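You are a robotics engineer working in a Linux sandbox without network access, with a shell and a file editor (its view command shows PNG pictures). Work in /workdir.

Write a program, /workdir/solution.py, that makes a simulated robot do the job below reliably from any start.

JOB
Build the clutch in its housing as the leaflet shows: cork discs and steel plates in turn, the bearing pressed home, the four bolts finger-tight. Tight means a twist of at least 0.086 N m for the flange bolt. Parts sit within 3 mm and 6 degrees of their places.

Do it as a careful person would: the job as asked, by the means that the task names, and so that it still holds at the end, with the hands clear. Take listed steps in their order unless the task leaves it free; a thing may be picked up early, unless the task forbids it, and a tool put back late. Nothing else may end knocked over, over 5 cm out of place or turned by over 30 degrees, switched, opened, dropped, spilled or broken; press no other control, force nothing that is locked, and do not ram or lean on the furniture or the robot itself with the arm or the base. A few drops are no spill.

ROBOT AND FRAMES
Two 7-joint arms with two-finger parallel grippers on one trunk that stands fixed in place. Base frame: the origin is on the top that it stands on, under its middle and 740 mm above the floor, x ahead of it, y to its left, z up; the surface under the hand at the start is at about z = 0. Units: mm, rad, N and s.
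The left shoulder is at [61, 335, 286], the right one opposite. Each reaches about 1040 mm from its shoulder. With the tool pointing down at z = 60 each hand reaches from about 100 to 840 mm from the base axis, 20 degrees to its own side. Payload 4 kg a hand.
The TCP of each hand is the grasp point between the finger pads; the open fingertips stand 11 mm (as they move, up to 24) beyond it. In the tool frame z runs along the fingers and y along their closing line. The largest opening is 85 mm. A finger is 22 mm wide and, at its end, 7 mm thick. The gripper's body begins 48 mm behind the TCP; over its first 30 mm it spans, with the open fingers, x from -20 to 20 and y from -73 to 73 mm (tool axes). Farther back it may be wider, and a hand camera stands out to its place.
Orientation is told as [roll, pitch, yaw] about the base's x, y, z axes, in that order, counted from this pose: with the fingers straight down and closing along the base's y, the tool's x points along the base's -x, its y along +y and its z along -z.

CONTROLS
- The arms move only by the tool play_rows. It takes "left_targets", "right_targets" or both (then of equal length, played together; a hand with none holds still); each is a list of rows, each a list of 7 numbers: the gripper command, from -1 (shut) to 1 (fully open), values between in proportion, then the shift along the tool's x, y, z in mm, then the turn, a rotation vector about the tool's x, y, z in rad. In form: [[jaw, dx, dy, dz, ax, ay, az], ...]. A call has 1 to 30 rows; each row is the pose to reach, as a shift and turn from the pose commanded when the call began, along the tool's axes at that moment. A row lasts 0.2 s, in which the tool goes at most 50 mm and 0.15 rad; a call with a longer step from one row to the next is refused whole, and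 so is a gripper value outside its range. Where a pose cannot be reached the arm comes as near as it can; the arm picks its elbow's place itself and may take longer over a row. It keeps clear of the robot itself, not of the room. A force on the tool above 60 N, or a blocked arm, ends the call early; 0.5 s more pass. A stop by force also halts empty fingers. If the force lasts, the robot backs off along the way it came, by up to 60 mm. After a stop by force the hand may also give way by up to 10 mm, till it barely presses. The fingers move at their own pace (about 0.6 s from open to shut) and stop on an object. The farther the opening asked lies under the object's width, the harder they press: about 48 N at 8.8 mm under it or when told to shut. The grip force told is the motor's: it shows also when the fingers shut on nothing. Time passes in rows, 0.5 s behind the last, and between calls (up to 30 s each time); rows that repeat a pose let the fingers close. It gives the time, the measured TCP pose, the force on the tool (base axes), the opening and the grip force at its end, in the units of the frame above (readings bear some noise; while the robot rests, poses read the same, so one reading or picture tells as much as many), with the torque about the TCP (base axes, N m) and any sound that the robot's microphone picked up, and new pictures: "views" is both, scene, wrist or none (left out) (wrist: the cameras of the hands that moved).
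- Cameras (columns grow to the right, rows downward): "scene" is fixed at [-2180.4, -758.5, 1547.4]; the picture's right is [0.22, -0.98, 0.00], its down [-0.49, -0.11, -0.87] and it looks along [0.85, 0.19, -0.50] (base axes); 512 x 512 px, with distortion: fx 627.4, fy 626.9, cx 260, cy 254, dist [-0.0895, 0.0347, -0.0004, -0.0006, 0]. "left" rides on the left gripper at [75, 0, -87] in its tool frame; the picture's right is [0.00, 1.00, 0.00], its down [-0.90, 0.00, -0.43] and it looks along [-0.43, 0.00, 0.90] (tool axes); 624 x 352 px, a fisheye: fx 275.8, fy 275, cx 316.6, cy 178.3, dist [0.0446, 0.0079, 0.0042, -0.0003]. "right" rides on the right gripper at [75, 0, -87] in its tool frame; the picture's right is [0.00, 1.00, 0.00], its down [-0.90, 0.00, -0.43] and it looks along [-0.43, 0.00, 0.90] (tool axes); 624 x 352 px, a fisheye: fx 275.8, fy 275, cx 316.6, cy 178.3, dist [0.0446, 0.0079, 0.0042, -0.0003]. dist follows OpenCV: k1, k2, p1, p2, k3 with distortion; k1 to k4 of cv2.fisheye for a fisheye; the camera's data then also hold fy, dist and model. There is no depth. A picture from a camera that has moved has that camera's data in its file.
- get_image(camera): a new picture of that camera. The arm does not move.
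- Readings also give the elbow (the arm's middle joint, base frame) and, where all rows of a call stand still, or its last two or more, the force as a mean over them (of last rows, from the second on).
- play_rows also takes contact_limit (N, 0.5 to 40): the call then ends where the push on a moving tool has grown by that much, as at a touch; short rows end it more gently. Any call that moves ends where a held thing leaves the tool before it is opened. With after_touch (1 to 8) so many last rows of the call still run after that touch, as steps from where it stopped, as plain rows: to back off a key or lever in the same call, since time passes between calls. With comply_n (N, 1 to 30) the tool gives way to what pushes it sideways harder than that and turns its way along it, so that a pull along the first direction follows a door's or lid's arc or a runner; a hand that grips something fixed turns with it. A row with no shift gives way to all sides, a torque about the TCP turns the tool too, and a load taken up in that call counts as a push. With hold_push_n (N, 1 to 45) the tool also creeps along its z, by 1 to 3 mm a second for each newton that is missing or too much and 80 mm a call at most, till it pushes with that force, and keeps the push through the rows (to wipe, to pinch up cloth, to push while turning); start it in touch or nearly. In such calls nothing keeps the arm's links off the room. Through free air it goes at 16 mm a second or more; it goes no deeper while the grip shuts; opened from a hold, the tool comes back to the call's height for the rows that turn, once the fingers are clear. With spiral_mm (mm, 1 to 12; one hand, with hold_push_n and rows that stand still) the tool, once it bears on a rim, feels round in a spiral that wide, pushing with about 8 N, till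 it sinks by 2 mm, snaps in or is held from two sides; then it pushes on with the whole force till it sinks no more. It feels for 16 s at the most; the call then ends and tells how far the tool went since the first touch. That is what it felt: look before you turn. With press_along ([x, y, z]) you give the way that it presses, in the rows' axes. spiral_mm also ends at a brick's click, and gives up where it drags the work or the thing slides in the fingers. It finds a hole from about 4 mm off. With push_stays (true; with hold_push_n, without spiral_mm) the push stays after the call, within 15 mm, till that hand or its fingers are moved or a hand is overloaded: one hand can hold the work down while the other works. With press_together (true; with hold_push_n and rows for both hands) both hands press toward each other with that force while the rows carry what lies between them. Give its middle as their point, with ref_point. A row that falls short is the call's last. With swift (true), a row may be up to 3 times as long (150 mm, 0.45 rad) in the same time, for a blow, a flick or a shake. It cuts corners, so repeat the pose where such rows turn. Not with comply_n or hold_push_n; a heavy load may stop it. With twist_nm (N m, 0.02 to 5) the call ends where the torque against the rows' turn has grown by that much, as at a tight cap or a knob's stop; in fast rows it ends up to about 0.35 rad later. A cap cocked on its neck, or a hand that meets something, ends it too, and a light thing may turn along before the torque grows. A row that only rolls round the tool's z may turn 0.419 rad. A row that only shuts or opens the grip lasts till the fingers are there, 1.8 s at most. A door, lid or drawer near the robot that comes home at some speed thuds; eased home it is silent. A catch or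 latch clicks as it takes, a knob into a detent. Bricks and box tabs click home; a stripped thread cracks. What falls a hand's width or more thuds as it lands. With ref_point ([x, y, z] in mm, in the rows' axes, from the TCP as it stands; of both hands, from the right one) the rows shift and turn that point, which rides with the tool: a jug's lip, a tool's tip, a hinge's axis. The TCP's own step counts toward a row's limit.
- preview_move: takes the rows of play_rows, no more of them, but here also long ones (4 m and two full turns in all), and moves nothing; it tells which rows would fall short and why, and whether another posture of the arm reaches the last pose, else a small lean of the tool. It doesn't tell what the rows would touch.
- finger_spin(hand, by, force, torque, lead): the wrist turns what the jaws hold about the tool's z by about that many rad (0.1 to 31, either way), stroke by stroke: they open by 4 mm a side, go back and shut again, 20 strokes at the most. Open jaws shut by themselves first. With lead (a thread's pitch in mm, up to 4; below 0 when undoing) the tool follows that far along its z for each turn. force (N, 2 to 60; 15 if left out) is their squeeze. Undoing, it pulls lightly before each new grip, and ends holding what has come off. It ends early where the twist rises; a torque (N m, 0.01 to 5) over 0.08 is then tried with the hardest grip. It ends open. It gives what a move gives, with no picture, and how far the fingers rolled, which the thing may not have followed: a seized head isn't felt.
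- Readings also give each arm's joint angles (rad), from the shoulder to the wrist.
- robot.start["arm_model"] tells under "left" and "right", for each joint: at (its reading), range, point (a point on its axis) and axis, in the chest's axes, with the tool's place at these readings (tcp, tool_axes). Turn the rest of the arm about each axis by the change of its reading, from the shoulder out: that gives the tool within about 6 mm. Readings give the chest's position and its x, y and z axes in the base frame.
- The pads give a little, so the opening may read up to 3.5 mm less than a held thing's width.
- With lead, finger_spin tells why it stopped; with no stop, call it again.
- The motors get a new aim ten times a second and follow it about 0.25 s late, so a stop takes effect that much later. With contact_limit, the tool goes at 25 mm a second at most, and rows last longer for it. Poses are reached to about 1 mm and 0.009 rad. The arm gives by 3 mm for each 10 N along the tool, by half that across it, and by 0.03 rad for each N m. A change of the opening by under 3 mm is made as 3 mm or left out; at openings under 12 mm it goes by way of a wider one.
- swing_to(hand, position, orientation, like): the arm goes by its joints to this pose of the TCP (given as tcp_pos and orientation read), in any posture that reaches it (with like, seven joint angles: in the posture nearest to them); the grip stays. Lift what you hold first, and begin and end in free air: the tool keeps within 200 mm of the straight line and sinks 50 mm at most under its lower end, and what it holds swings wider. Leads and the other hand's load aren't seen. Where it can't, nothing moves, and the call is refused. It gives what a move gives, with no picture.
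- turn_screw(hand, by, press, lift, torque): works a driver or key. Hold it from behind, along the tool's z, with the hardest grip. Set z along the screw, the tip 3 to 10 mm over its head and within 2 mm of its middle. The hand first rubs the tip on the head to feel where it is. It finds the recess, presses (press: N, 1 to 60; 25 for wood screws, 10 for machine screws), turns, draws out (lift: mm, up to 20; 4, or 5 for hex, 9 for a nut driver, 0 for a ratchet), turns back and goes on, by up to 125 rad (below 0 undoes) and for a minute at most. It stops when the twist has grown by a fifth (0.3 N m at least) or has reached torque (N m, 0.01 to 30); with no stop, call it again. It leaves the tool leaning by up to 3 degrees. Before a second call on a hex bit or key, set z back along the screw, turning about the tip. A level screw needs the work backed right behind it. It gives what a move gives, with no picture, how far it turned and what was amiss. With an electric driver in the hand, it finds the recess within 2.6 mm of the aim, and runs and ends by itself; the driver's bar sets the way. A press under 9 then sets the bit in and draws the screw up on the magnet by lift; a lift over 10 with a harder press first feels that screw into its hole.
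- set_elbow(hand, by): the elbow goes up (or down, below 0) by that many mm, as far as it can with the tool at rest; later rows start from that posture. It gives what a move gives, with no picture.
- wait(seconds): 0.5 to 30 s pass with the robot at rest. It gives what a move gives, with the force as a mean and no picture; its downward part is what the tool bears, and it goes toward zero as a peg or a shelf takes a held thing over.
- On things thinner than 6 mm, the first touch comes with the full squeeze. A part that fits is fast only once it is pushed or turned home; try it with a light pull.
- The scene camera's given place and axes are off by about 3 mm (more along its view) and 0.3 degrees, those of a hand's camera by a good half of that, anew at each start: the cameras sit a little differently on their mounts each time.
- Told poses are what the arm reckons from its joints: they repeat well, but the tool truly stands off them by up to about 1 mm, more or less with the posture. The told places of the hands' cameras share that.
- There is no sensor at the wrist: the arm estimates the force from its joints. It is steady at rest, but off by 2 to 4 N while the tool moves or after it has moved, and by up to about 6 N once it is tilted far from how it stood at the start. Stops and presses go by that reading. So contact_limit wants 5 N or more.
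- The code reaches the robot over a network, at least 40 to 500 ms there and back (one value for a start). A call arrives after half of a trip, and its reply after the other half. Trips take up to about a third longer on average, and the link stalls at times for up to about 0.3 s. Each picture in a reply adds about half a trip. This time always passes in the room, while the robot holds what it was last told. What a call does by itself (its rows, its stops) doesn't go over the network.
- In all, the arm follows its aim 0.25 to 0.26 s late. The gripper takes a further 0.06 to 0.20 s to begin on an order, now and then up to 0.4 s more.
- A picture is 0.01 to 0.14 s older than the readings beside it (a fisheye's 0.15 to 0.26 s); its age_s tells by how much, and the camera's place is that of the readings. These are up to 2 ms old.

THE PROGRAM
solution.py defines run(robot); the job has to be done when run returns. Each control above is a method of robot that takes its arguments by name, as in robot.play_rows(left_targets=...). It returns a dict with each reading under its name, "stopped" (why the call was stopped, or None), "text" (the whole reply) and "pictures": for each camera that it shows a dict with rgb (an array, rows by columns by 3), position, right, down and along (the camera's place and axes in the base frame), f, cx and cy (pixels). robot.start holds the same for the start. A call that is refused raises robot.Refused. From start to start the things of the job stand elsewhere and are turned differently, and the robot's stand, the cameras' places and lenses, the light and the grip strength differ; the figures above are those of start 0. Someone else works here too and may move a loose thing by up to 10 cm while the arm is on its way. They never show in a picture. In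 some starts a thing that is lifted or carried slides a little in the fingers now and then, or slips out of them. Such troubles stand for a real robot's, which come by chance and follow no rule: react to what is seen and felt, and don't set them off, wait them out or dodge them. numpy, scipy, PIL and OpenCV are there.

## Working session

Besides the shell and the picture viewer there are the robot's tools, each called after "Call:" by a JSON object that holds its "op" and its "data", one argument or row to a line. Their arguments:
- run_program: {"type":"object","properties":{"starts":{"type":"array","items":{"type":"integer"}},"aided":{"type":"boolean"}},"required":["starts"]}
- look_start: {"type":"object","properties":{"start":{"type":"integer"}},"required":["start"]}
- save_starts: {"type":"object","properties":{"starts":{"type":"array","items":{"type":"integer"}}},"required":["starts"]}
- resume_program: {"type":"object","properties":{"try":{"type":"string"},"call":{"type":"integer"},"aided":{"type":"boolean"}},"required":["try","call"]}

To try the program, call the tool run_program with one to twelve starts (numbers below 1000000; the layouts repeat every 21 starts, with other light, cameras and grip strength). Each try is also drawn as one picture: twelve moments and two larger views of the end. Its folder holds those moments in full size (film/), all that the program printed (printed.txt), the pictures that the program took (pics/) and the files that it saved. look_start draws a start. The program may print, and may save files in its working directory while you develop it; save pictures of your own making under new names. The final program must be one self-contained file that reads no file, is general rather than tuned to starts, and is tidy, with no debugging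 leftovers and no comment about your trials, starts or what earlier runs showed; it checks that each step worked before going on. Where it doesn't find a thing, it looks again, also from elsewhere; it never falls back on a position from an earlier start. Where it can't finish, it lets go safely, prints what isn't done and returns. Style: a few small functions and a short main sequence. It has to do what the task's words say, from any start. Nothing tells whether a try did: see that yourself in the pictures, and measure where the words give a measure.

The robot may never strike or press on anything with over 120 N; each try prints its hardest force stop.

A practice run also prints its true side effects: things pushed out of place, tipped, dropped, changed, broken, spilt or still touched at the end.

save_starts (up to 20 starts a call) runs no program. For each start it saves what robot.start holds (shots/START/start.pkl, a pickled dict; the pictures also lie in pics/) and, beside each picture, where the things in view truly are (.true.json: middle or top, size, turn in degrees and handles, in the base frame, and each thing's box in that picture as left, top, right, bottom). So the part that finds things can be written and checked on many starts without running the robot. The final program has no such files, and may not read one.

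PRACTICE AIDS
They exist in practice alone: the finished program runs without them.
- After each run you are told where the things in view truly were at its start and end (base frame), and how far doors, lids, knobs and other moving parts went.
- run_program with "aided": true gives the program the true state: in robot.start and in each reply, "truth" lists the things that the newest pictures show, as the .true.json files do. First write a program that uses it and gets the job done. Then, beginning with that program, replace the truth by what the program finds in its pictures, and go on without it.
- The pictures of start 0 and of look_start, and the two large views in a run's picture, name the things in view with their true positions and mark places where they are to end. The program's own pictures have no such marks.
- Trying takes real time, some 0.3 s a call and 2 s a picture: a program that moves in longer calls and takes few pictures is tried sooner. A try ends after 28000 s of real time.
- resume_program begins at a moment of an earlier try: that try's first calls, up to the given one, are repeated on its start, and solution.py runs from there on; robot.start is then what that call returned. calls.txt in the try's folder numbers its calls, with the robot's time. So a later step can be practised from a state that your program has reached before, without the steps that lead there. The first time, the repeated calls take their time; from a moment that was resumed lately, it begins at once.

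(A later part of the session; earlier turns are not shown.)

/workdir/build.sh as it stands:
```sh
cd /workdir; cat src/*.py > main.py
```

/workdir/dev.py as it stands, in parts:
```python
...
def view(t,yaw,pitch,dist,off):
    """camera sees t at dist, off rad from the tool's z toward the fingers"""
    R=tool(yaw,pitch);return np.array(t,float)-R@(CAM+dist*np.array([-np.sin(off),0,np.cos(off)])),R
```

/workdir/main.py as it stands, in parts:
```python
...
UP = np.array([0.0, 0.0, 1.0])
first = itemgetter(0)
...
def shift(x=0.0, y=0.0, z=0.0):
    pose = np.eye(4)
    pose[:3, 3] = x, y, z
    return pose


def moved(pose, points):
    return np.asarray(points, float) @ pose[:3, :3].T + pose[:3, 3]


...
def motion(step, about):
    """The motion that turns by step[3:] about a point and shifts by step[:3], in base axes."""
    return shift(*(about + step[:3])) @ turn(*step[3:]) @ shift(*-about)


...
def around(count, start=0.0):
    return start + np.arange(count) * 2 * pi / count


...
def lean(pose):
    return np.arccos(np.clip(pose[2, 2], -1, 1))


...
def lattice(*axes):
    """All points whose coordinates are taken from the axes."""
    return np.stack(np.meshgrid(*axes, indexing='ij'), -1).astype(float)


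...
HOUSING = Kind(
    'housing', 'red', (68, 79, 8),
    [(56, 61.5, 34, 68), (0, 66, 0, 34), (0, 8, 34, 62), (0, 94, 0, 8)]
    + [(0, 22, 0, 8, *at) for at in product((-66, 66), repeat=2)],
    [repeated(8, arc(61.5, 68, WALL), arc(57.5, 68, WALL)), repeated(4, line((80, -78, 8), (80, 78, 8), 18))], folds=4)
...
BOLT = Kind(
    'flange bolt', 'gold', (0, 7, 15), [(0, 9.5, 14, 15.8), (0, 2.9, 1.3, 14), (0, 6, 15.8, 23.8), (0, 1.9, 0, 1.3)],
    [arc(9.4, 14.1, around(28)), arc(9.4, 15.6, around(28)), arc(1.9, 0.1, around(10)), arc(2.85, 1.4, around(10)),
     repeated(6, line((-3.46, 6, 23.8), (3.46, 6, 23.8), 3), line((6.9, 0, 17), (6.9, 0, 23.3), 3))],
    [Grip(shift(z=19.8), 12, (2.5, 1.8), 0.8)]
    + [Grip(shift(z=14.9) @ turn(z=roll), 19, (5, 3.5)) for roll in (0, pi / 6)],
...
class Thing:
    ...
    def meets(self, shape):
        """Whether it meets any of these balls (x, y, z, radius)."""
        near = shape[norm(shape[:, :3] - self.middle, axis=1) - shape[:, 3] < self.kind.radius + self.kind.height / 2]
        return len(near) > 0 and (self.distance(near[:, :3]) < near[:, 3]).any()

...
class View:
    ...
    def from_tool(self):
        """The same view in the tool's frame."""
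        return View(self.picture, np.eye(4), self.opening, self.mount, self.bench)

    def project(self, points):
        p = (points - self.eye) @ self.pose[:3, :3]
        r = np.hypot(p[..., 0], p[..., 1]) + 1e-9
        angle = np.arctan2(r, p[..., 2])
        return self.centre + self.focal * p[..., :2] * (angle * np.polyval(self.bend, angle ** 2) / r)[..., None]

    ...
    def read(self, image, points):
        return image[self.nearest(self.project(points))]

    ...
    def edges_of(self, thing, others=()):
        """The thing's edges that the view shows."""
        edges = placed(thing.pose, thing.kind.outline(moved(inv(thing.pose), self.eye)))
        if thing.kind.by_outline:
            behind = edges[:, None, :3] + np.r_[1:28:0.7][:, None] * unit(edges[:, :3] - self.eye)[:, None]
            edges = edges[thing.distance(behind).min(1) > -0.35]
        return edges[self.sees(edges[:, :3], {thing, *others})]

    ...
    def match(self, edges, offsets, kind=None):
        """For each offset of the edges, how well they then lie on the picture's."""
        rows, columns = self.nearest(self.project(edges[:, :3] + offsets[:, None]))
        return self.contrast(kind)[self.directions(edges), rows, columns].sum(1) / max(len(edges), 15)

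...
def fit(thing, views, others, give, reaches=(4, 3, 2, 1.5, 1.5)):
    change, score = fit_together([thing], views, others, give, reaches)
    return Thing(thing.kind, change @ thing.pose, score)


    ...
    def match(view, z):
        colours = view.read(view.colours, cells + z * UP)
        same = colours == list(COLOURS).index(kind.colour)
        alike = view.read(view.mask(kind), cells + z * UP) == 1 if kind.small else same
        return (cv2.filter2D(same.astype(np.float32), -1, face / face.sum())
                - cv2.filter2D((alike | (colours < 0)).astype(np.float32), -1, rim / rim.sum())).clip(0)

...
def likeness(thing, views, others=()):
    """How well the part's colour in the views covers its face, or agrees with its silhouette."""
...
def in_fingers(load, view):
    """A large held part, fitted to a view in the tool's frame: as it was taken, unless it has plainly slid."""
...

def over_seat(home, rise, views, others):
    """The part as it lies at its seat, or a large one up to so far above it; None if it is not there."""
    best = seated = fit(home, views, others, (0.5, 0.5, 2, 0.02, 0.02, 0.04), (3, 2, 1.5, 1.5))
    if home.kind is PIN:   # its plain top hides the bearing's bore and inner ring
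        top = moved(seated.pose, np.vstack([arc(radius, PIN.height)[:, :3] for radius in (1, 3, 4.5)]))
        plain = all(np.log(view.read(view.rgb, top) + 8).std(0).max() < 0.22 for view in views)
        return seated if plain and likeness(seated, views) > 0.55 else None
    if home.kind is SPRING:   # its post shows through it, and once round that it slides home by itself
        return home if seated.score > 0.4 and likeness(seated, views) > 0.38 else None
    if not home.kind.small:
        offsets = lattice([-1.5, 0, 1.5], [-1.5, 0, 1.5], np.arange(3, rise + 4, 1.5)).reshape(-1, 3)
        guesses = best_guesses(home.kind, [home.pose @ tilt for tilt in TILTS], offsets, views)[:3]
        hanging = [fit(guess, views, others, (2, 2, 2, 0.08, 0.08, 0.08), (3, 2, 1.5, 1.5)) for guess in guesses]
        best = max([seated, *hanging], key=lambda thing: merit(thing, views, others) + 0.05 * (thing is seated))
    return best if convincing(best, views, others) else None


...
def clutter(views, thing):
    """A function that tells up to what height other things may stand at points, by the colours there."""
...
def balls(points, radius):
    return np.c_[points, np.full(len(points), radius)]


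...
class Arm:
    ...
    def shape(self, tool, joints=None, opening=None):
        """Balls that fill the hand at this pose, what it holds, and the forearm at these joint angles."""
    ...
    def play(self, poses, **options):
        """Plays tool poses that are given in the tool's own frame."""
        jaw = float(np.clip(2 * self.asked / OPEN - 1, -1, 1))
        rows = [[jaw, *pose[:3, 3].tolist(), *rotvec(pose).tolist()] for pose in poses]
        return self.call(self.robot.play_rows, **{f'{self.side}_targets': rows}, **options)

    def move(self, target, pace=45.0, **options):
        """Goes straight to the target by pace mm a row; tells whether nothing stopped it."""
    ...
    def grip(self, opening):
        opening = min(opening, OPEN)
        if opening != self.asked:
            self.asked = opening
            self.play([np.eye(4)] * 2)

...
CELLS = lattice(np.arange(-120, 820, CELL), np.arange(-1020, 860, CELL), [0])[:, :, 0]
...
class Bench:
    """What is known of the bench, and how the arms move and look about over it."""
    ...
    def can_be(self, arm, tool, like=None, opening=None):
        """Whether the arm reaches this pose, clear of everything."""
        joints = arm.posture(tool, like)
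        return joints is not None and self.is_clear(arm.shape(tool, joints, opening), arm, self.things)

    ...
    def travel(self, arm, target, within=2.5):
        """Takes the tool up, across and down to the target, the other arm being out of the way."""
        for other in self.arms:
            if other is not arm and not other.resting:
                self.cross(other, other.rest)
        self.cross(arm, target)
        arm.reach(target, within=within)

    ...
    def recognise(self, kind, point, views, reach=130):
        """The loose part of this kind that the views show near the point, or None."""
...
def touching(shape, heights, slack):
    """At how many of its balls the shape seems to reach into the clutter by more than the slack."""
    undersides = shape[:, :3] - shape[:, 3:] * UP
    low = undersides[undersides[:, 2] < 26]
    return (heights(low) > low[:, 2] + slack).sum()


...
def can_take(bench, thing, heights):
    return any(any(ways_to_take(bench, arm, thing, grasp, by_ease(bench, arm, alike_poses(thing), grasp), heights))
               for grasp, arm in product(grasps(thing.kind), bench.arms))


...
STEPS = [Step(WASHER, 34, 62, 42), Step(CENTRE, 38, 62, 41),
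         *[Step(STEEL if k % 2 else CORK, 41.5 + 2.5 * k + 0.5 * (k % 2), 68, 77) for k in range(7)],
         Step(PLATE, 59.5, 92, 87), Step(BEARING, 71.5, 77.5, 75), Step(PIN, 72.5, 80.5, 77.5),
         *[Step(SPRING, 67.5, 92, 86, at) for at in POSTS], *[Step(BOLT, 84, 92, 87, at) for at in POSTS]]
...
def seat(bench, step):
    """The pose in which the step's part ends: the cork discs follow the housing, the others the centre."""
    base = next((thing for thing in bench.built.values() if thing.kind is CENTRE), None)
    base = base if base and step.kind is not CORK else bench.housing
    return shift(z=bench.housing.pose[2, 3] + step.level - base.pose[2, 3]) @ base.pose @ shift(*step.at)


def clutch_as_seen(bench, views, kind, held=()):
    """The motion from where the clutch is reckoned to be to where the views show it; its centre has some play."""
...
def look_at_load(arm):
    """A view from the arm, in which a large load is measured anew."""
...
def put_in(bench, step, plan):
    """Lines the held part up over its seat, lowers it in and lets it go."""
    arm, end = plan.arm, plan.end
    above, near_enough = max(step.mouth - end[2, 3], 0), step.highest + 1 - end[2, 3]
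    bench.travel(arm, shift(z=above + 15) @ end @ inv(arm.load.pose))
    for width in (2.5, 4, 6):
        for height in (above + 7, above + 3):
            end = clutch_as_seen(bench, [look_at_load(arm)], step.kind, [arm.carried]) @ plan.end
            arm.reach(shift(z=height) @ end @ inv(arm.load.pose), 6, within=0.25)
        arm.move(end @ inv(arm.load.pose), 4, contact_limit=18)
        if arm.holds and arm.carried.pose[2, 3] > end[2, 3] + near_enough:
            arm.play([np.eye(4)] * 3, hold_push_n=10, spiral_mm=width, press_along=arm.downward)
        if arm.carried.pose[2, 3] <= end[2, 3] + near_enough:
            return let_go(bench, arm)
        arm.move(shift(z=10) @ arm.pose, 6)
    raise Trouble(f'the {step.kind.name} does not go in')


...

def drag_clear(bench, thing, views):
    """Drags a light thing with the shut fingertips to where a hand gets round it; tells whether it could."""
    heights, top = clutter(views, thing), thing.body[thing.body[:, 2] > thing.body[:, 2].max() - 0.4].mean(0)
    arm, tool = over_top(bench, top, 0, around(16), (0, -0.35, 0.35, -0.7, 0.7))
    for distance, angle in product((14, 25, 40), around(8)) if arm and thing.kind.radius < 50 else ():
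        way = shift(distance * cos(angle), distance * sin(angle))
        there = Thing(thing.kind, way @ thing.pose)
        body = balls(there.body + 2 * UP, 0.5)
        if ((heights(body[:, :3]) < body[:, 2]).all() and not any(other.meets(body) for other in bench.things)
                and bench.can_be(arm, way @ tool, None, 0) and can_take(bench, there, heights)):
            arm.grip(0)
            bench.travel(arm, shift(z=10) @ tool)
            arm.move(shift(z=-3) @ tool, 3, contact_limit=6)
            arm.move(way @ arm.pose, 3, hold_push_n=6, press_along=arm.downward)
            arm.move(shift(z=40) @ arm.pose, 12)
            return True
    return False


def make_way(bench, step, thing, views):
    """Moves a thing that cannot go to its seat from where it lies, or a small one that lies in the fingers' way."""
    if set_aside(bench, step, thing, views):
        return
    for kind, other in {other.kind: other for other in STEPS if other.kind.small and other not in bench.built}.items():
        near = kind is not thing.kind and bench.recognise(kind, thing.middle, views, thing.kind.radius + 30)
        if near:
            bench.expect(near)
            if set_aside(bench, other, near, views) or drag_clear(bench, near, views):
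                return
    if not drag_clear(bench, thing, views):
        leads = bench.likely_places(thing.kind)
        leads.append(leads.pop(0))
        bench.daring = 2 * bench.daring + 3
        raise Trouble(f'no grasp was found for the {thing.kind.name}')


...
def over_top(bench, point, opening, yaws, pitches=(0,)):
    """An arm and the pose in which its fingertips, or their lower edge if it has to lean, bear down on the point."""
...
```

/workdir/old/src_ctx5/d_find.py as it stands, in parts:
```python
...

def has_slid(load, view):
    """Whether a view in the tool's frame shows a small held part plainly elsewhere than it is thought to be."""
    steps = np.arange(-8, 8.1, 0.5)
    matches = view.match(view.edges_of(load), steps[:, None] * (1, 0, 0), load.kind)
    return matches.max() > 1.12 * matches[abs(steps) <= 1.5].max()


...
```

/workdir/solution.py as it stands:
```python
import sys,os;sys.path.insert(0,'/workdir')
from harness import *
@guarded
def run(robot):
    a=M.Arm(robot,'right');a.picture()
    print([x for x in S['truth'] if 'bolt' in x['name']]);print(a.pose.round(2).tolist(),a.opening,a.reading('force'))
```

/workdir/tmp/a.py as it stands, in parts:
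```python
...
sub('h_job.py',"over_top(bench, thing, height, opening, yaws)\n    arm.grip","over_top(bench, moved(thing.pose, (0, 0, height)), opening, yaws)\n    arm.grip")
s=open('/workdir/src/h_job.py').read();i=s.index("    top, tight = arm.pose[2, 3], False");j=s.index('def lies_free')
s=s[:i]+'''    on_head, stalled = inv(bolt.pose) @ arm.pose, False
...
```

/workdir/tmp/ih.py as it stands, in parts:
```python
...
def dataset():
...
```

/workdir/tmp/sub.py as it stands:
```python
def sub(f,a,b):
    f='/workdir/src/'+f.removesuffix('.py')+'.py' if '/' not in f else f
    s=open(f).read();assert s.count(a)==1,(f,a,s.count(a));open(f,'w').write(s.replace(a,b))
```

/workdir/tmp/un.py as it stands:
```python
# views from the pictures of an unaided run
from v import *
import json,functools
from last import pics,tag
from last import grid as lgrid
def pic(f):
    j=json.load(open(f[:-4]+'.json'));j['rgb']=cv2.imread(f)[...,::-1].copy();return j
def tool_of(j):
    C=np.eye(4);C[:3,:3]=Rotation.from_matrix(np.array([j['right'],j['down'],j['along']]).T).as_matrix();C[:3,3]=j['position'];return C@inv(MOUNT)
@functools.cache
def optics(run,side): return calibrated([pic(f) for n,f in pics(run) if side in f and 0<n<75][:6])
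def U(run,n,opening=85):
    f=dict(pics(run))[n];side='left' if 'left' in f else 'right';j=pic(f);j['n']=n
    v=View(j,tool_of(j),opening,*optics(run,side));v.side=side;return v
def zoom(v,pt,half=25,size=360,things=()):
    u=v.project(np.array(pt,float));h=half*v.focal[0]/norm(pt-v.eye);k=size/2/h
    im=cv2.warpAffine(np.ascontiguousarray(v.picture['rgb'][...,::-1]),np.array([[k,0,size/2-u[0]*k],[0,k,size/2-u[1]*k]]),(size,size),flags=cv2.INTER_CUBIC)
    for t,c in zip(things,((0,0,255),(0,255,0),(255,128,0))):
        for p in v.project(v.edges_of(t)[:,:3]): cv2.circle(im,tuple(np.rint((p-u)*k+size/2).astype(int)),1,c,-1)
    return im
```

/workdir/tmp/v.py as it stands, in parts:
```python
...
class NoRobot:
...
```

View /workdir/tmp/a.png

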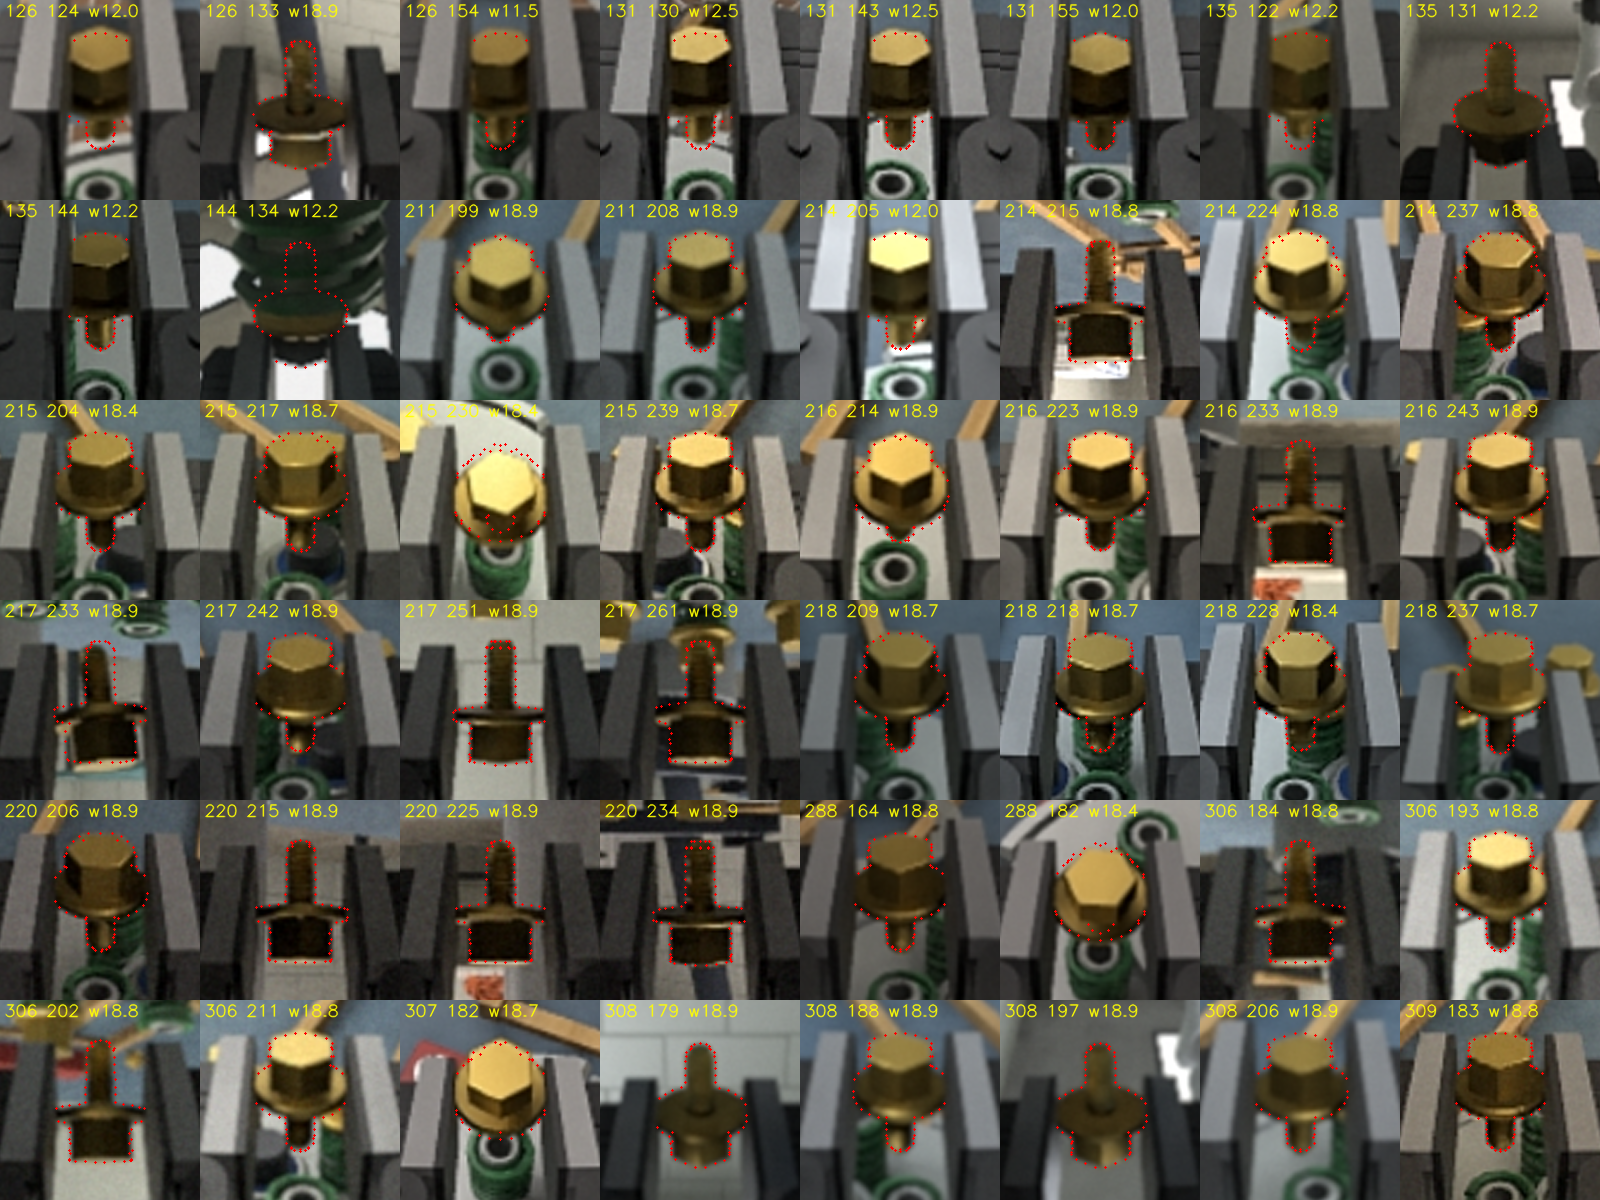

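```bash
cd /workdir/tmp; cat > ih2.py <<'EOF'
from ih import *
import time
def probe(load,view):
    guesses=[];offsets=lattice(np.arange(-6,6.1,.7),[-.5,0,.5],np.arange(-3,8.1,.7)).reshape(-1,3)
    for pitch in np.linspace(-.9,.9,13):
        change=motion(np.array([0,0,0,0,pitch,0]),moved(load.pose,(0,0,load.kind.grips[1 if load.kind is BOLT else 0].frame[2,3])))
        t=Thing(load.kind,change@load.pose);m=view.match(view.edges_of(t),offsets)
        guesses.append((m.max(),Thing(load.kind,shift(*offsets[m.argmax()])@t.pose)))
    stayed=fit(load,[view],[],(.5,.5,.5,.04,.04,.04),(2,1.5,1.5))
    slid=max((fit(g,[view],[],(1,1,1,.08,.08,.08),(2,1.5,1.5)) for _,g in sorted(guesses,key=first)[-3:]),key=lambda t:t.score)
    return stayed,slid
items=[]
for R,n,k,P,t,tl in dataset():
    if k is BOLT:
        v=V(R,n);items.append((R[-3:],n,Thing(k,inv(v.tool)@P),v.from_tool(),tl))
L=np.array([[.26,0,.97,-13.96],[0,-1,0,-.08],[.97,0,-.26,24.88],[0,0,0,1]]);L[:3,:3]=Rotation.from_matrix(L[:3,:3]).as_matrix()
for n in(1048,1053): items.append(('1050',n,Thing(BOLT,L),U('034_start1050',n,17.5).from_tool(),None))
res=[];t0=time.time()
for R,n,L,w,tl in items:
    a,b=probe(L,w);d=lambda t:norm(w.project(t.body)-w.project(L.body),axis=1).mean()/2.1
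    res.append((b.score-a.score,R,n,round(a.score,2),round(b.score,2),round(d(a),1),round(d(b),1),round(np.degrees(lean(inv(L.pose)@b.pose))),tl,w.opening,round(likeness(L,[w]),2),L,w,a,b))
print((time.time()-t0)/len(items))
res.sort(key=lambda r:-r[0])
for r in res[:24]: print(round(r[0],2),*r[1:11])
print('stayed score pct',np.percentile([r[3] for r in res],[2,5,10,25,50]))
print('stayed move',sorted([(r[5],r[1],r[2]) for r in res])[-14:])
cv2.imwrite('a.png',lgrid([tag(zoom(r[12],r[11].middle,20,250,[r[11],r[14]]),f'{r[1]} {r[2]} {r[3]} {r[4]}') for r in res[:24]],6))
EOF
python3 ih2.py
```

```text
0.20833626931363886
0.49 332 63 0.24 0.73 0.3 3.8 55 48.0 18.7 0.67
0.47 126 124 0.32 0.79 0.4 1.2 2 None 12.0 0.85
0.45 331 64 0.36 0.81 0.2 1.8 1 1.0 18.5 0.8
0.4 1050 1053 0.38 0.78 0.2 3.6 27 None 17.5 0.78
0.36 126 125 0.5 0.86 0.3 1.2 6 None 12.0 0.85
0.33 135 122 0.47 0.8 0.4 1.4 0 None 12.2 0.83
0.33 217 234 0.42 0.75 0.5 1.3 9 None 18.9 0.78
0.32 332 64 0.41 0.73 0.7 3.7 54 48.0 18.7 0.68
0.29 331 63 0.48 0.77 0.6 1.8 1 1.0 18.5 0.82
0.27 330 52 0.65 0.92 0.2 0.9 8 9.0 18.4 0.85
0.26 312 192 0.7 0.96 0.2 2.3 25 1.0 18.8 0.94
0.25 1050 1048 0.45 0.7 0.6 4.7 52 None 17.5 0.79
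0.25 330 53 0.63 0.88 0.2 0.7 6 9.0 18.4 0.85
0.24 144 135 0.06 0.3 0.1 4.3 18 None 12.2 0.0
0.22 306 203 0.62 0.83 0.2 0.3 3 None 18.8 0.63
0.2 215 231 0.62 0.82 0.3 0.9 7 None 18.4 0.83
0.19 331 37 0.6 0.79 0.6 3.3 35 1.0 18.5 0.87
0.17 313 225 0.64 0.81 0.2 0.5 6 None 18.8 0.86
0.17 144 134 0.36 0.53 0.5 3.3 33 None 12.2 0.16
0.16 312 191 0.68 0.83 0.3 2.2 26 1.0 18.8 0.91
0.14 214 225 0.62 0.77 0.4 4.5 52 None 18.8 0.81
0.14 214 224 0.59 0.73 0.2 3.4 33 None 18.8 0.83
0.14 307 182 0.72 0.85 0.4 2.0 17 None 18.7 0.87
0.13 215 230 0.6 0.74 0.3 2.9 34 None 18.4 0.83
stayed score pct [0.36 0.46 0.59 0.69 0.77]
stayed move [(np.float64(0.5), '288', 182), (np.float64(0.5), '306', 211), (np.float64(0.5), '308', 206), (np.float64(0.5), '330', 60), (np.float64(0.5), '331', 38), (np.float64(0.6), '1050', 1048), (np.float64(0.6), '131', 144), (np.float64(0.6), '135', 123), (np.float64(0.6), '306', 184), (np.float64(0.6), '330', 61), (np.float64(0.6), '331', 37), (np.float64(0.6), '331', 63), (np.float64(0.7), '131', 130), (np.float64(0.7), '332', 64)]
```

View /workdir/tmp/a.png

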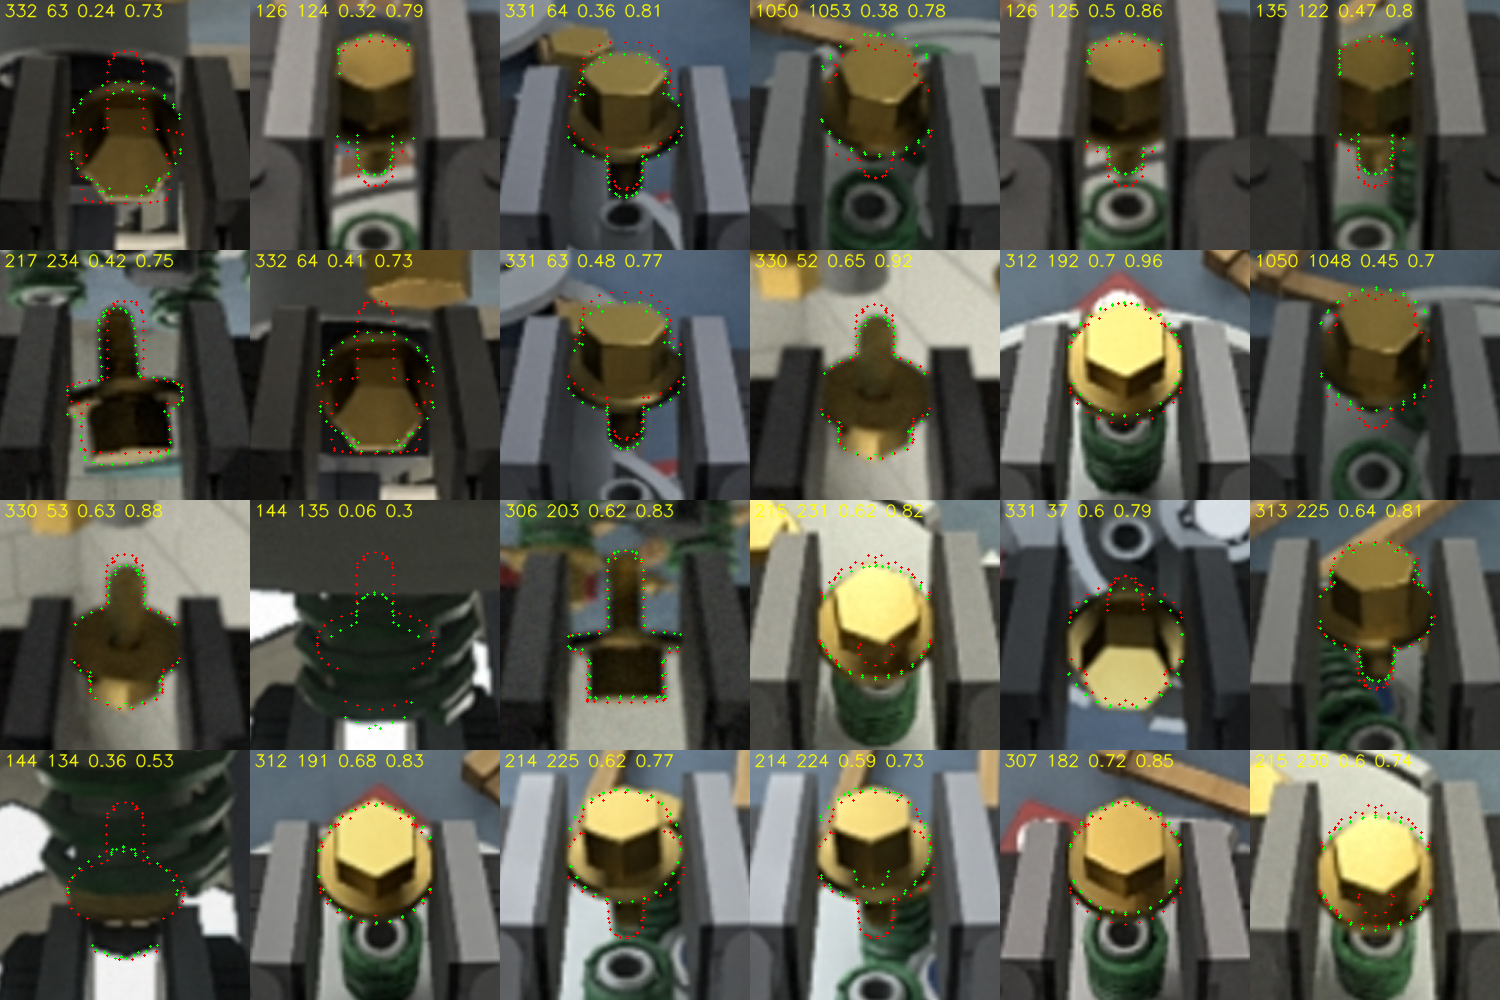

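```bash
cd /workdir; python3 - <<'EOF'
import glob,re
from collections import Counter
C=Counter()
for f in sorted(glob.glob('runs/02[4-9]_*/log.txt')+glob.glob('runs/03[0-3]_*/log.txt')):
    blocks=re.split(r'(?m)^(?=\[\d+\] === )',open(f,errors='ignore').read())
    for b in blocks:
        m=re.match(r'\[(\d+)\] === build (flange bolt|spring(?! plate)|lifter pin|bearing|thrust washer)',b)
        if m and ' clutch v' in b and ' load v' in b:
            sp=len(re.findall(r'first touch|spiral',b));out='HOME' if '  HOME' in b.replace('NOT HOME','') or '] ' + ' HOME' in b else 'NOT' if 'NOT HOME' in b else 'other'
            C[m[2],sp>0,out]+=1
            if sp and m[2]!='xx': print(f.split('/')[1],m[1],m[2],sp,out,re.findall(r'TROUBLE in \S+ (.*)',b)[:1],re.findall(r'w(\d+\.?\d*) o',b)[-1:])
for k in sorted(C): print(k,C[k])
EOF
./lg 031_start332 0 9999 'v 6[345]|TROUBLE|let go|first|HOME|put down' 30 | cut -c1-220 | tail -n 16
```

```text
024_start126 1480 flange bolt 1 HOME [] ['19']
024_start126 1966 flange bolt 1 other ['the flange bolt slipped out'] ['12']
024_start127 377 bearing 1 HOME [] ['22']
024_start128 508 bearing 1 HOME [] ['22']
024_start135 1129 flange bolt 1 HOME [] ['12']
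024_start135 1890 flange bolt 1 HOME [] ['12']
024_start178 1652 bearing 1 HOME [] ['22']
025_start210 1519 lifter pin 1 HOME [] ['13.6']
025_start210 2036 spring 3 NOT ['the spring does not go in'] ['16.8']
025_start210 2258 spring 3 other ['the spring does not go in'] ['16.8']
025_start210 2398 spring 3 other ['the spring does not go in'] ['16.8']
025_start211 1844 flange bolt 1 HOME [] ['19']
025_start212 1048 bearing 1 HOME [] ['22']
025_start212 1754 spring 3 NOT ['the spring does not go in'] ['16.8']
025_start212 1920 spring 3 other ['the spring does not go in'] ['16.8']
025_start212 2059 spring 3 other ['the spring does not go in'] ['16.8']
025_start212 2200 spring 3 other ['the spring does not go in'] ['16.8']
025_start212 2346 spring 3 other ['the spring does not go in'] ['16.8']
025_start212 2490 spring 3 other ['the spring does not go in'] ['16.8']
025_start212 2629 spring 3 other ['the spring does not go in'] ['16.8']
025_start213 1541 spring 3 NOT ['the spring does not go in'] ['16.8']
025_start213 1745 spring 3 other ['the spring does not go in'] ['16.8']
025_start213 1906 spring 3 other ['the spring does not go in'] ['16.8']
025_start213 2062 spring 3 other ['the spring does not go in'] ['16.8']
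025_start213 2219 spring 3 other ['the spring does not go in'] ['16.8']
025_start213 2386 spring 3 other ['the spring does not go in'] ['16.8']
025_start213 2548 spring 3 other ['the spring does not go in'] ['16.8']
025_start214 1212 lifter pin 1 HOME [] ['13.6']
025_start214 2528 flange bolt 1 HOME [] ['19']
025_start214 2936 flange bolt 1 HOME [] ['19']
025_start215 1200 lifter pin 1 HOME [] ['13.6']
025_start215 1716 flange bolt 1 HOME [] ['19']
025_start217 1314 bearing 1 HOME [] ['22']
025_start217 1724 lifter pin 1 HOME [] ['13.6']
025_start217 2003 spring 1 HOME [] ['16.8']
025_start217 2449 flange bolt 1 HOME [] ['19']
025_start218 1212 bearing 1 HOME [] ['22']
025_start218 1767 flange bolt 1 HOME [] ['19']
025_start218 2081 flange bolt 1 HOME [] ['19']
025_start218 2499 flange bolt 1 HOME [] ['19']
025_start220 1380 bearing 1 HOME [] ['22']
025_start220 1974 flange bolt 1 HOME [] ['19']
025_start220 3051 flange bolt 1 HOME [] ['19']
030_start306 1117 bearing 1 HOME [] ['22']
030_start306 2095 flange bolt 1 HOME [] ['19']
030_start306 2793 flange bolt 1 HOME [] ['19']
030_start308 1065 bearing 1 HOME [] ['22']
030_start308 1547 flange bolt 1 HOME [] ['19']
030_start308 1865 flange bolt 1 HOME [] ['19']
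030_start308 2218 flange bolt 1 HOME [] ['19']
030_start309 2202 flange bolt 1 HOME [] ['19']
030_start312 1604 lifter pin 1 HOME [] ['13.6']
030_start312 2983 flange bolt 1 HOME [] ['19']
030_start313 1834 flange bolt 1 HOME [] ['19']
030_start313 2161 flange bolt 1 HOME [] ['19']
030_start313 2589 flange bolt 1 HOME [] ['19']
030_start313 2961 flange bolt 1 HOME [] ['19']
030_start314 1848 flange bolt 1 HOME [] ['19']
030_start315 1062 lifter pin 1 HOME [] ['13.6']
030_start315 1388 spring 1 NOT [] ['16.8']
030_start315 1482 spring 1 HOME [] ['16.8']
030_start315 2082 flange bolt 1 HOME [] ['19']
030_start315 2396 flange bolt 1 HOME [] ['19']
030_start315 2835 flange bolt 1 HOME [] ['19']
031_start330 425 flange bolt 2 HOME [] ['19']
('bearing', False, 'HOME') 20
('bearing', True, 'HOME') 9
('flange bolt', False, 'HOME') 54
('flange bolt', False, 'NOT') 1
('flange bolt', True, 'HOME') 29
('flange bolt', True, 'other') 1
('lifter pin', False, 'HOME') 21
('lifter pin', True, 'HOME') 6
('spring', False, 'HOME') 71
('spring', False, 'NOT') 32
('spring', True, 'HOME') 2
('spring', True, 'NOT') 4
('spring', True, 'other') 14
('thrust washer', False, 'HOME') 30
[691] load v 63 w 18.7 [0. -0. 0.] [0. 0. -0.] bolt [259.9 17.5 118.9] lean 0.4 yaw 157.2 s0.00 TRUE [257.0, 17.0, 119.0] yaw -37.0 tilt 48
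[691] clutch v 63 [1.2 -0.1 -0.6] [-0. 0.1 -1.7]
[696] load v 64 w 18.7 [0. -0. 0.] [0. 0. -0.] bolt [260.1 18.2 111.1] lean 0.4 yaw 156.2 s0.00 TRUE [257.0, 18.0, 111.0] yaw -38.0 tilt 48
[696] clutch v 64 [1.3 -0.4 -0.7] [-0. 0. -1.]
[703] let go at bolt [260.7 17.7 97. ] lean 0.4 yaw 156.6 s0.00 F [0.2 -0.6 1.6]
[715] NOT HOME
[723] NOT HOME
[734] TROUBLE in build_in no grasp was found for the bolt
[772] NOT HOME
[885] let go at bolt [520.4 172.2 9.8] lean 106.2 yaw -120.7 s0.00 F [0.2 0.1 1.4]
[888] put down [514. 162. 13.]
[899] NOT HOME
[969] let go at bolt [259.4 17.8 98.4] lean 0.0 yaw 66.4 s0.00 F [0.8 0.1 -1.3]
[996] HOME
[1490] TROUBLE in find the bolt was not found
[1860] TROUBLE in find the bolt was not found
```

```bash
cd /workdir; cat runs/024_start126/solution.py; ./lg 024_start126 0 900 '===|seat v' 24 | cut -c1-170; cat runs/026_start273/solution.py 2>/dev/null | head -30
```

```text
import sys,os;sys.path.insert(0,'/workdir')
from harness import *
chatty();truth_home();M.TRIES=4;N=int(os.getcwd().split('start')[-1])
if N<147:   # small parts
    M.STEPS[:]=M.STEPS[1:2]+M.STEPS[9:];S['cap']=2800
elif N<168: # pinch from the bare bench
    M.STEPS[:]=M.STEPS[:6];bench_first((M.WASHER,M.CORK,M.STEEL));S['cap']=2200
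elif N<189:
    M.STEPS[:]=M.STEPS[:12];drops(N,'lift');S['cap']=2600
else:
    M.STEPS[:]=M.STEPS[:12];drops(N,'clutch');S['cap']=2600
@guarded
def run(robot): M.run(robot)
[83] === lies free centre
[139] === lies free spring plate
[165] === lies free pin
[190] === build centre 38 built 0 cpu 46
[277] seat v 35 centre [225.9 -250.4 62.9] lean 0.4 yaw 90.8 s0.77 TRUE [226.0, -250.0, 65.0] yaw 91.0 tilt 0 0.6s
[277] === build spring plate 59.5 built 1 cpu 54
[401] seat v 43 spring plate [226.4 -250. 68. ] lean 0.6 yaw 91.5 s0.88 TRUE [226.0, -250.0, 69.0] yaw 91.0 tilt 0 0.5s
[459] === build bearing 71.5 built 2 cpu 61
[508] === build bearing 71.5 built 2 cpu 67
[586] seat v 67 bearing [226.7 -250.3 74.9] lean 0.1 yaw 91.1 s0.70 TRUE [226.0, -250.0, 76.0] yaw -125.0 tilt 0 0.1s
[586] === press_home
[604] === build pin 72.5 built 3 cpu 71
[678] === build pin 72.5 built 3 cpu 85
[782] seat v 80 pin [225.9 -250.7 79.8] lean 0.1 yaw 91.2 s0.41 TRUE [226.0, -250.0, 80.0] yaw -123.0 tilt 0 0.1s
[782] === build spring 67.5 built 4 cpu 92
[850] seat v 88 None TRUE [208.0, -234.0, 80.0] yaw 10.0 tilt 0 0.1s
[850] === build spring 67.5 built 5 cpu 102
```

```bash
cd /workdir/tmp; cat > ih3.py <<'EOF'
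from ih import *
items=[]
for R,n,k,P,t,tl in dataset():
    if k.small:
        v=V(R,n);items.append((R[-3:],n,Thing(k,inv(v.tool)@P),v.from_tool(),tl,None if t is None else (t-Thing(k,P).middle).round(1)))
L=np.array([[.26,0,.97,-13.96],[0,-1,0,-.08],[.97,0,-.26,24.88],[0,0,0,1]]);L[:3,:3]=Rotation.from_matrix(L[:3,:3]).as_matrix()
for n in(1048,1053): items.append(('1050',n,Thing(BOLT,L),U('034_start1050',n,17.5).from_tool(),None,None))
res=[]
for R,n,L,w,tl,off in items:
    if L.kind is not BOLT and n%3: continue
    b=in_fingers(L,w);a=fit(L,[w],[],(.5,.5,.5,.04,.04,.04),(2,1.5,1.5))
    res.append((L.kind.name,round(b.score-a.score,2),R,n,round(a.score,2),round(b.score,2),round(norm(b.body-L.body,axis=1).mean(),1),round(norm(w.project(b.body)-w.project(L.body),axis=1).mean()/2.1,1),tl,off,w.opening))
for k in set(r[0] for r in res):
    rr=[r for r in res if r[0]==k];print(k,len(rr),np.percentile([r[4] for r in rr],[2,10,50]))
    for r in sorted(rr,key=lambda r:-r[1])[:14 if 'bolt' in k else 4]: print('  ',*r[1:])
    if 'bolt' in k:
        for r in sorted(rr,key=lambda r:-r[7])[:10]: print('  by move',*r[1:])
EOF
python3 ih3.py
```

```text
Still running in the background as job /tmp/bash_jobs.1000/7c39d7aece62 (pid 3623).
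```

```bash
ps aux | grep ih3 | head; cat /tmp/bash_jobs.1000/7c39d7aece62/stdout | head -60; cat /tmp/bash_jobs.1000/7c39d7aece62/stderr | tail -5; free -m
```

```text
agent     3662  1.0  0.0   4320   356 ?        S    10:02   0:00 grep ih3
               total        used        free      shared  buff/cache   available
Mem:            3984        3895          89          13          37          89
Swap:              0           0           0
```

```bash
kill -9 3626; sleep 2; cd /workdir/tmp; cat > ih3.py <<'EOF'
from ih import *
def items():
    for R,n,k,P,t,tl in dataset():
        if k is BOLT or (k.small and n%8==0):
            v=V(R,n);yield (R[-3:],n,Thing(k,inv(v.tool)@P),v.from_tool(),tl,None if t is None else (t-Thing(k,P).middle).round(1))
    L=np.array([[.26,0,.97,-13.96],[0,-1,0,-.08],[.97,0,-.26,24.88],[0,0,0,1]]);L[:3,:3]=Rotation.from_matrix(L[:3,:3]).as_matrix()
    for n in(1048,1053): yield ('1050',n,Thing(BOLT,L),U('034_start1050',n,17.5).from_tool(),None,None)
res=[]
for R,n,L,w,tl,off in items():
    b=in_fingers(L,w);a=fit(L,[w],[],(.5,.5,.5,.04,.04,.04),(2,1.5,1.5))
    res.append((L.kind.name,round(b.score-a.score,2),R,n,round(a.score,2),round(b.score,2),round(norm(b.body-L.body,axis=1).mean(),1),round(norm(w.project(b.body)-w.project(L.body),axis=1).mean()/2.1,1),tl,off,w.opening))
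for k in set(r[0] for r in res):
    rr=[r for r in res if r[0]==k];print(k,len(rr),np.percentile([r[4] for r in rr],[2,10,50]))
    for r in sorted(rr,key=lambda r:-r[1])[:14 if 'bolt' in k else 4]: print('  ',*r[1:])
    if 'bolt' in k:
        for r in sorted(rr,key=lambda r:-r[7])[:10]: print('  by move',*r[1:])
EOF
timeout 500 python3 ih3.py
```

```text
flange bolt 176 [0.36 0.59 0.77]
   0.51 126 124 0.32 0.83 4.1 1.3 None None 12.0
   0.43 331 64 0.36 0.79 1.9 1.8 1.0 [-0.4  0.5 -2.4] 18.5
   0.35 135 122 0.47 0.81 1.4 1.1 None None 12.2
   0.29 331 63 0.48 0.77 1.8 1.8 1.0 [ 0.4 -0.2 -2.2] 18.5
   0.26 144 135 0.06 0.31 7.2 4.4 None None 12.2
   0.26 1050 1053 0.38 0.63 1.5 1.4 None None 17.5
   0.25 330 52 0.65 0.9 1.9 0.8 9.0 [-0.1  0.4  1.3] 18.4
   0.23 330 53 0.63 0.86 1.7 0.8 9.0 [-0.5  0.3  1.7] 18.4
   0.23 1050 1048 0.45 0.68 4.5 1.6 None None 17.5
   0.22 126 125 0.5 0.72 1.0 0.7 None None 12.0
   0.21 217 234 0.42 0.62 1.1 0.8 None None 18.9
   0.21 306 185 0.52 0.74 1.2 0.3 None None 18.8
   0.21 313 225 0.64 0.85 1.3 0.5 None None 18.8
   0.2 220 216 0.62 0.82 0.7 0.4 None None 18.9
  by move 0.03 331 37 0.6 0.64 9.5 7.3 1.0 [0.3 0.1 1.4] 18.5
  by move 0.26 144 135 0.06 0.31 7.2 4.4 None None 12.2
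  by move 0.29 331 63 0.48 0.77 1.8 1.8 1.0 [ 0.4 -0.2 -2.2] 18.5
  by move 0.43 331 64 0.36 0.79 1.9 1.8 1.0 [-0.4  0.5 -2.4] 18.5
  by move 0.23 1050 1048 0.45 0.68 4.5 1.6 None None 17.5
  by move 0.07 214 224 0.59 0.66 9.1 1.5 None None 18.8
  by move 0.17 312 192 0.7 0.87 7.9 1.4 1.0 [-0.1 -0.1 -1.3] 18.8
  by move 0.26 1050 1053 0.38 0.63 1.5 1.4 None None 17.5
  by move 0.51 126 124 0.32 0.83 4.1 1.3 None None 12.0
  by move 0.03 131 130 0.76 0.79 1.4 1.2 3.0 [-1.6  1.6 -0.7] 12.5
spring 43 [0.35 0.43 0.57]
   0.49 307 160 0.47 0.96 9.2 0.9 0.0 [0.5 0.9 0.7] 16.3
   0.48 213 224 0.45 0.93 10.0 1.4 0.0 [0.1 1.3 0.2] 16.4
   0.43 312 176 0.46 0.89 1.0 0.8 0.0 [-0.2  0.3 -0.2] 16.4
   0.42 221 248 0.5 0.92 1.5 0.9 1.0 [-0.2  0.5  3. ] 16.3
lifter pin 13 [0.15 0.38 0.66]
   0.24 112 160 0.35 0.59 3.5 3.3 4.0 [-0.8 -1.4 -1.2] 13.6
   0.16 312 152 0.63 0.8 1.1 0.4 0.0 [-1.  -0.1 -0.2] 13.6
   0.14 315 168 0.09 0.23 1.4 1.4 1.0 [-0.5  0.6 -0.8] 13.7
   0.11 293 80 0.6 0.71 0.8 0.4 0.0 [-1.1  0.1 -0.8] 13.9
bearing 8 [0.65 0.72 0.8 ]
   0.17 314 136 0.63 0.79 1.4 0.3 1.0 [-0.4  0.4  0. ] 22.1
   0.03 221 176 0.76 0.79 0.6 0.3 0.0 [-0.4  0.4 -0.7] 22.0
   0.03 309 128 0.8 0.83 0.9 0.6 0.0 [ 0.2  0.  -0.8] 22.0
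   0.02 t58 160 0.76 0.78 1.0 0.9 1.0 [-0.2 -1.8  0.1] 22.0
```

```bash
cd /workdir/tmp; python3 - <<'EOF'
from sub import sub
sub('h_job','''            end = clutch_as_seen(bench, [look_at_load(arm)], step.kind, [arm.carried]) @ plan.end
''','''            view = look_at_load(arm)
            end = clutch_as_seen(bench, [view], step.kind, [arm.carried]) @ plan.end
''')
sub('h_job','''            arm.play([np.eye(4)] * 3, hold_push_n=10''','''            if step.kind is BOLT and has_slid(arm.load, view.from_tool()):
                break
            arm.play([np.eye(4)] * 3, hold_push_n=10''')
sub('d_find','''def over_seat(''','''def has_slid(load, view):
    """Whether a view in the tool's frame no longer shows a held part as it was taken."""
    return fit(load, [view], [], (0.5, 0.5, 0.5, 0.04, 0.04, 0.04), (2, 1.5, 1.5)).score < 0.45


def over_seat(''')
s=open('/workdir/src/h_job.py').read();i=s.index('def drag_clear');j=s.index('def make_way')
new='''def ways_to_drag(bench, thing, heights):
    """Level shifts of the thing to where a hand gets round it, those with the least in their way first."""
    body, ways = balls(thing.body + 2 * UP, 0), []
    for distance, angle in product((14, 25, 40), around(12)):
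        way = distance * np.array([cos(angle), sin(angle), 0, 0])
        path = np.vstack([body + share * way for share in np.linspace(0.1, 1, 10)])
        depth = -min(0, *(other.distance(path[:, :3]).min() for other in bench.things))
        if not touching(body + way, heights, 0) and not any(other.meets(body + way) for other in bench.things):
            ways.append((depth + distance / 12 + bench.chance.random(), shift(*way[:3])))
    for _, way in sorted(ways, key=first):
        if can_take(bench, Thing(thing.kind, way @ thing.pose), heights):
            yield way


def drag_clear(bench, thing, views):
    """Drags a light thing with the shut fingertips to where a hand gets round it; tells whether it could."""
    top = thing.body[thing.body[:, 2] > thing.body[:, 2].max() - 0.4].mean(0)
    arm, tool = over_top(bench, top - 2.5 * UP, 0, around(16), (0, -0.35, 0.35, -0.7, 0.7))
    for way in ways_to_drag(bench, thing, clutter(views, thing)) if arm and thing.kind.radius < 50 else ():
        if bench.can_be(arm, way @ tool, None, 0):
            arm.grip(0)
            bench.travel(arm, shift(z=12) @ tool)
            arm.move(shift(z=-0.5) @ tool, 3, contact_limit=6)
            arm.move(way @ arm.pose, 3, hold_push_n=6, press_along=arm.downward)
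            arm.move(shift(z=40) @ arm.pose, 12)
            return True
    return False


'''
open('/workdir/src/h_job.py','w').write(s[:i]+new+s[j:])
EOF
cd ..; sh build.sh; cd tmp; cat > t11.py <<'EOF'
from un import *
import main as M,time
R='034_start1050'
b=Bench(NoRobot());b.housing=Thing(HOUSING,shift(226,-250));b.top=np.ones(CELLS.shape[:2],bool);b.leaflet=shift(900);b.wall=900
for s in STEPS[:16]: b.built[s]=Thing(s.kind,seat(b,s))
vs=[U(R,n) for n in (1075,1078,1081)];b.views=vs
t=b.recognise(BOLT,np.array([243,-233,70.]),vs);print(t.middle,np.degrees(lean(t.pose)),t.score)
t0=time.time();print('can take',can_take(b,t,clutter(vs,t)),time.time()-t0)
top=t.body[t.body[:,2]>t.body[:,2].max()-.4].mean(0);print(top)
for dz in (0,2.5):
    arm,tool=over_top(b,top-dz*UP,0,around(16),(0,-.35,.35,-.7,.7));print(arm.side,tool.round(2))
t0=time.time()
for w in islice(ways_to_drag(b,t,clutter(vs,t)),4): print(w[:3,3],b.can_be(arm,w@tool,None,0),time.time()-t0)
EOF
python3 t11.py
```

```text
[ 251.23 -251.68   80.4 ] 179.9995908214645 0.8322981366459627
can take False 23.19029998779297
[ 251.23 -251.68   92.3 ]
left [[   0.38   -0.92   -0.    251.23]
 [  -0.92   -0.38    0.   -251.68]
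 [  -0.      0.     -1.    116.42]
 [   0.      0.      0.      1.  ]]
left [[   0.36   -0.92    0.13  251.3 ]
 [  -0.87   -0.38   -0.32 -251.84]
 [   0.34    0.     -0.94  115.55]
 [   0.      0.      0.      1.  ]]
[14.  0.  0.] True 0.21147561073303223
[12.12  7.    0.  ] True 0.3527193069458008
[12.12 -7.    0.  ] True 0.4671134948730469
[21.65 12.5   0.  ] True 0.5063819885253906
```

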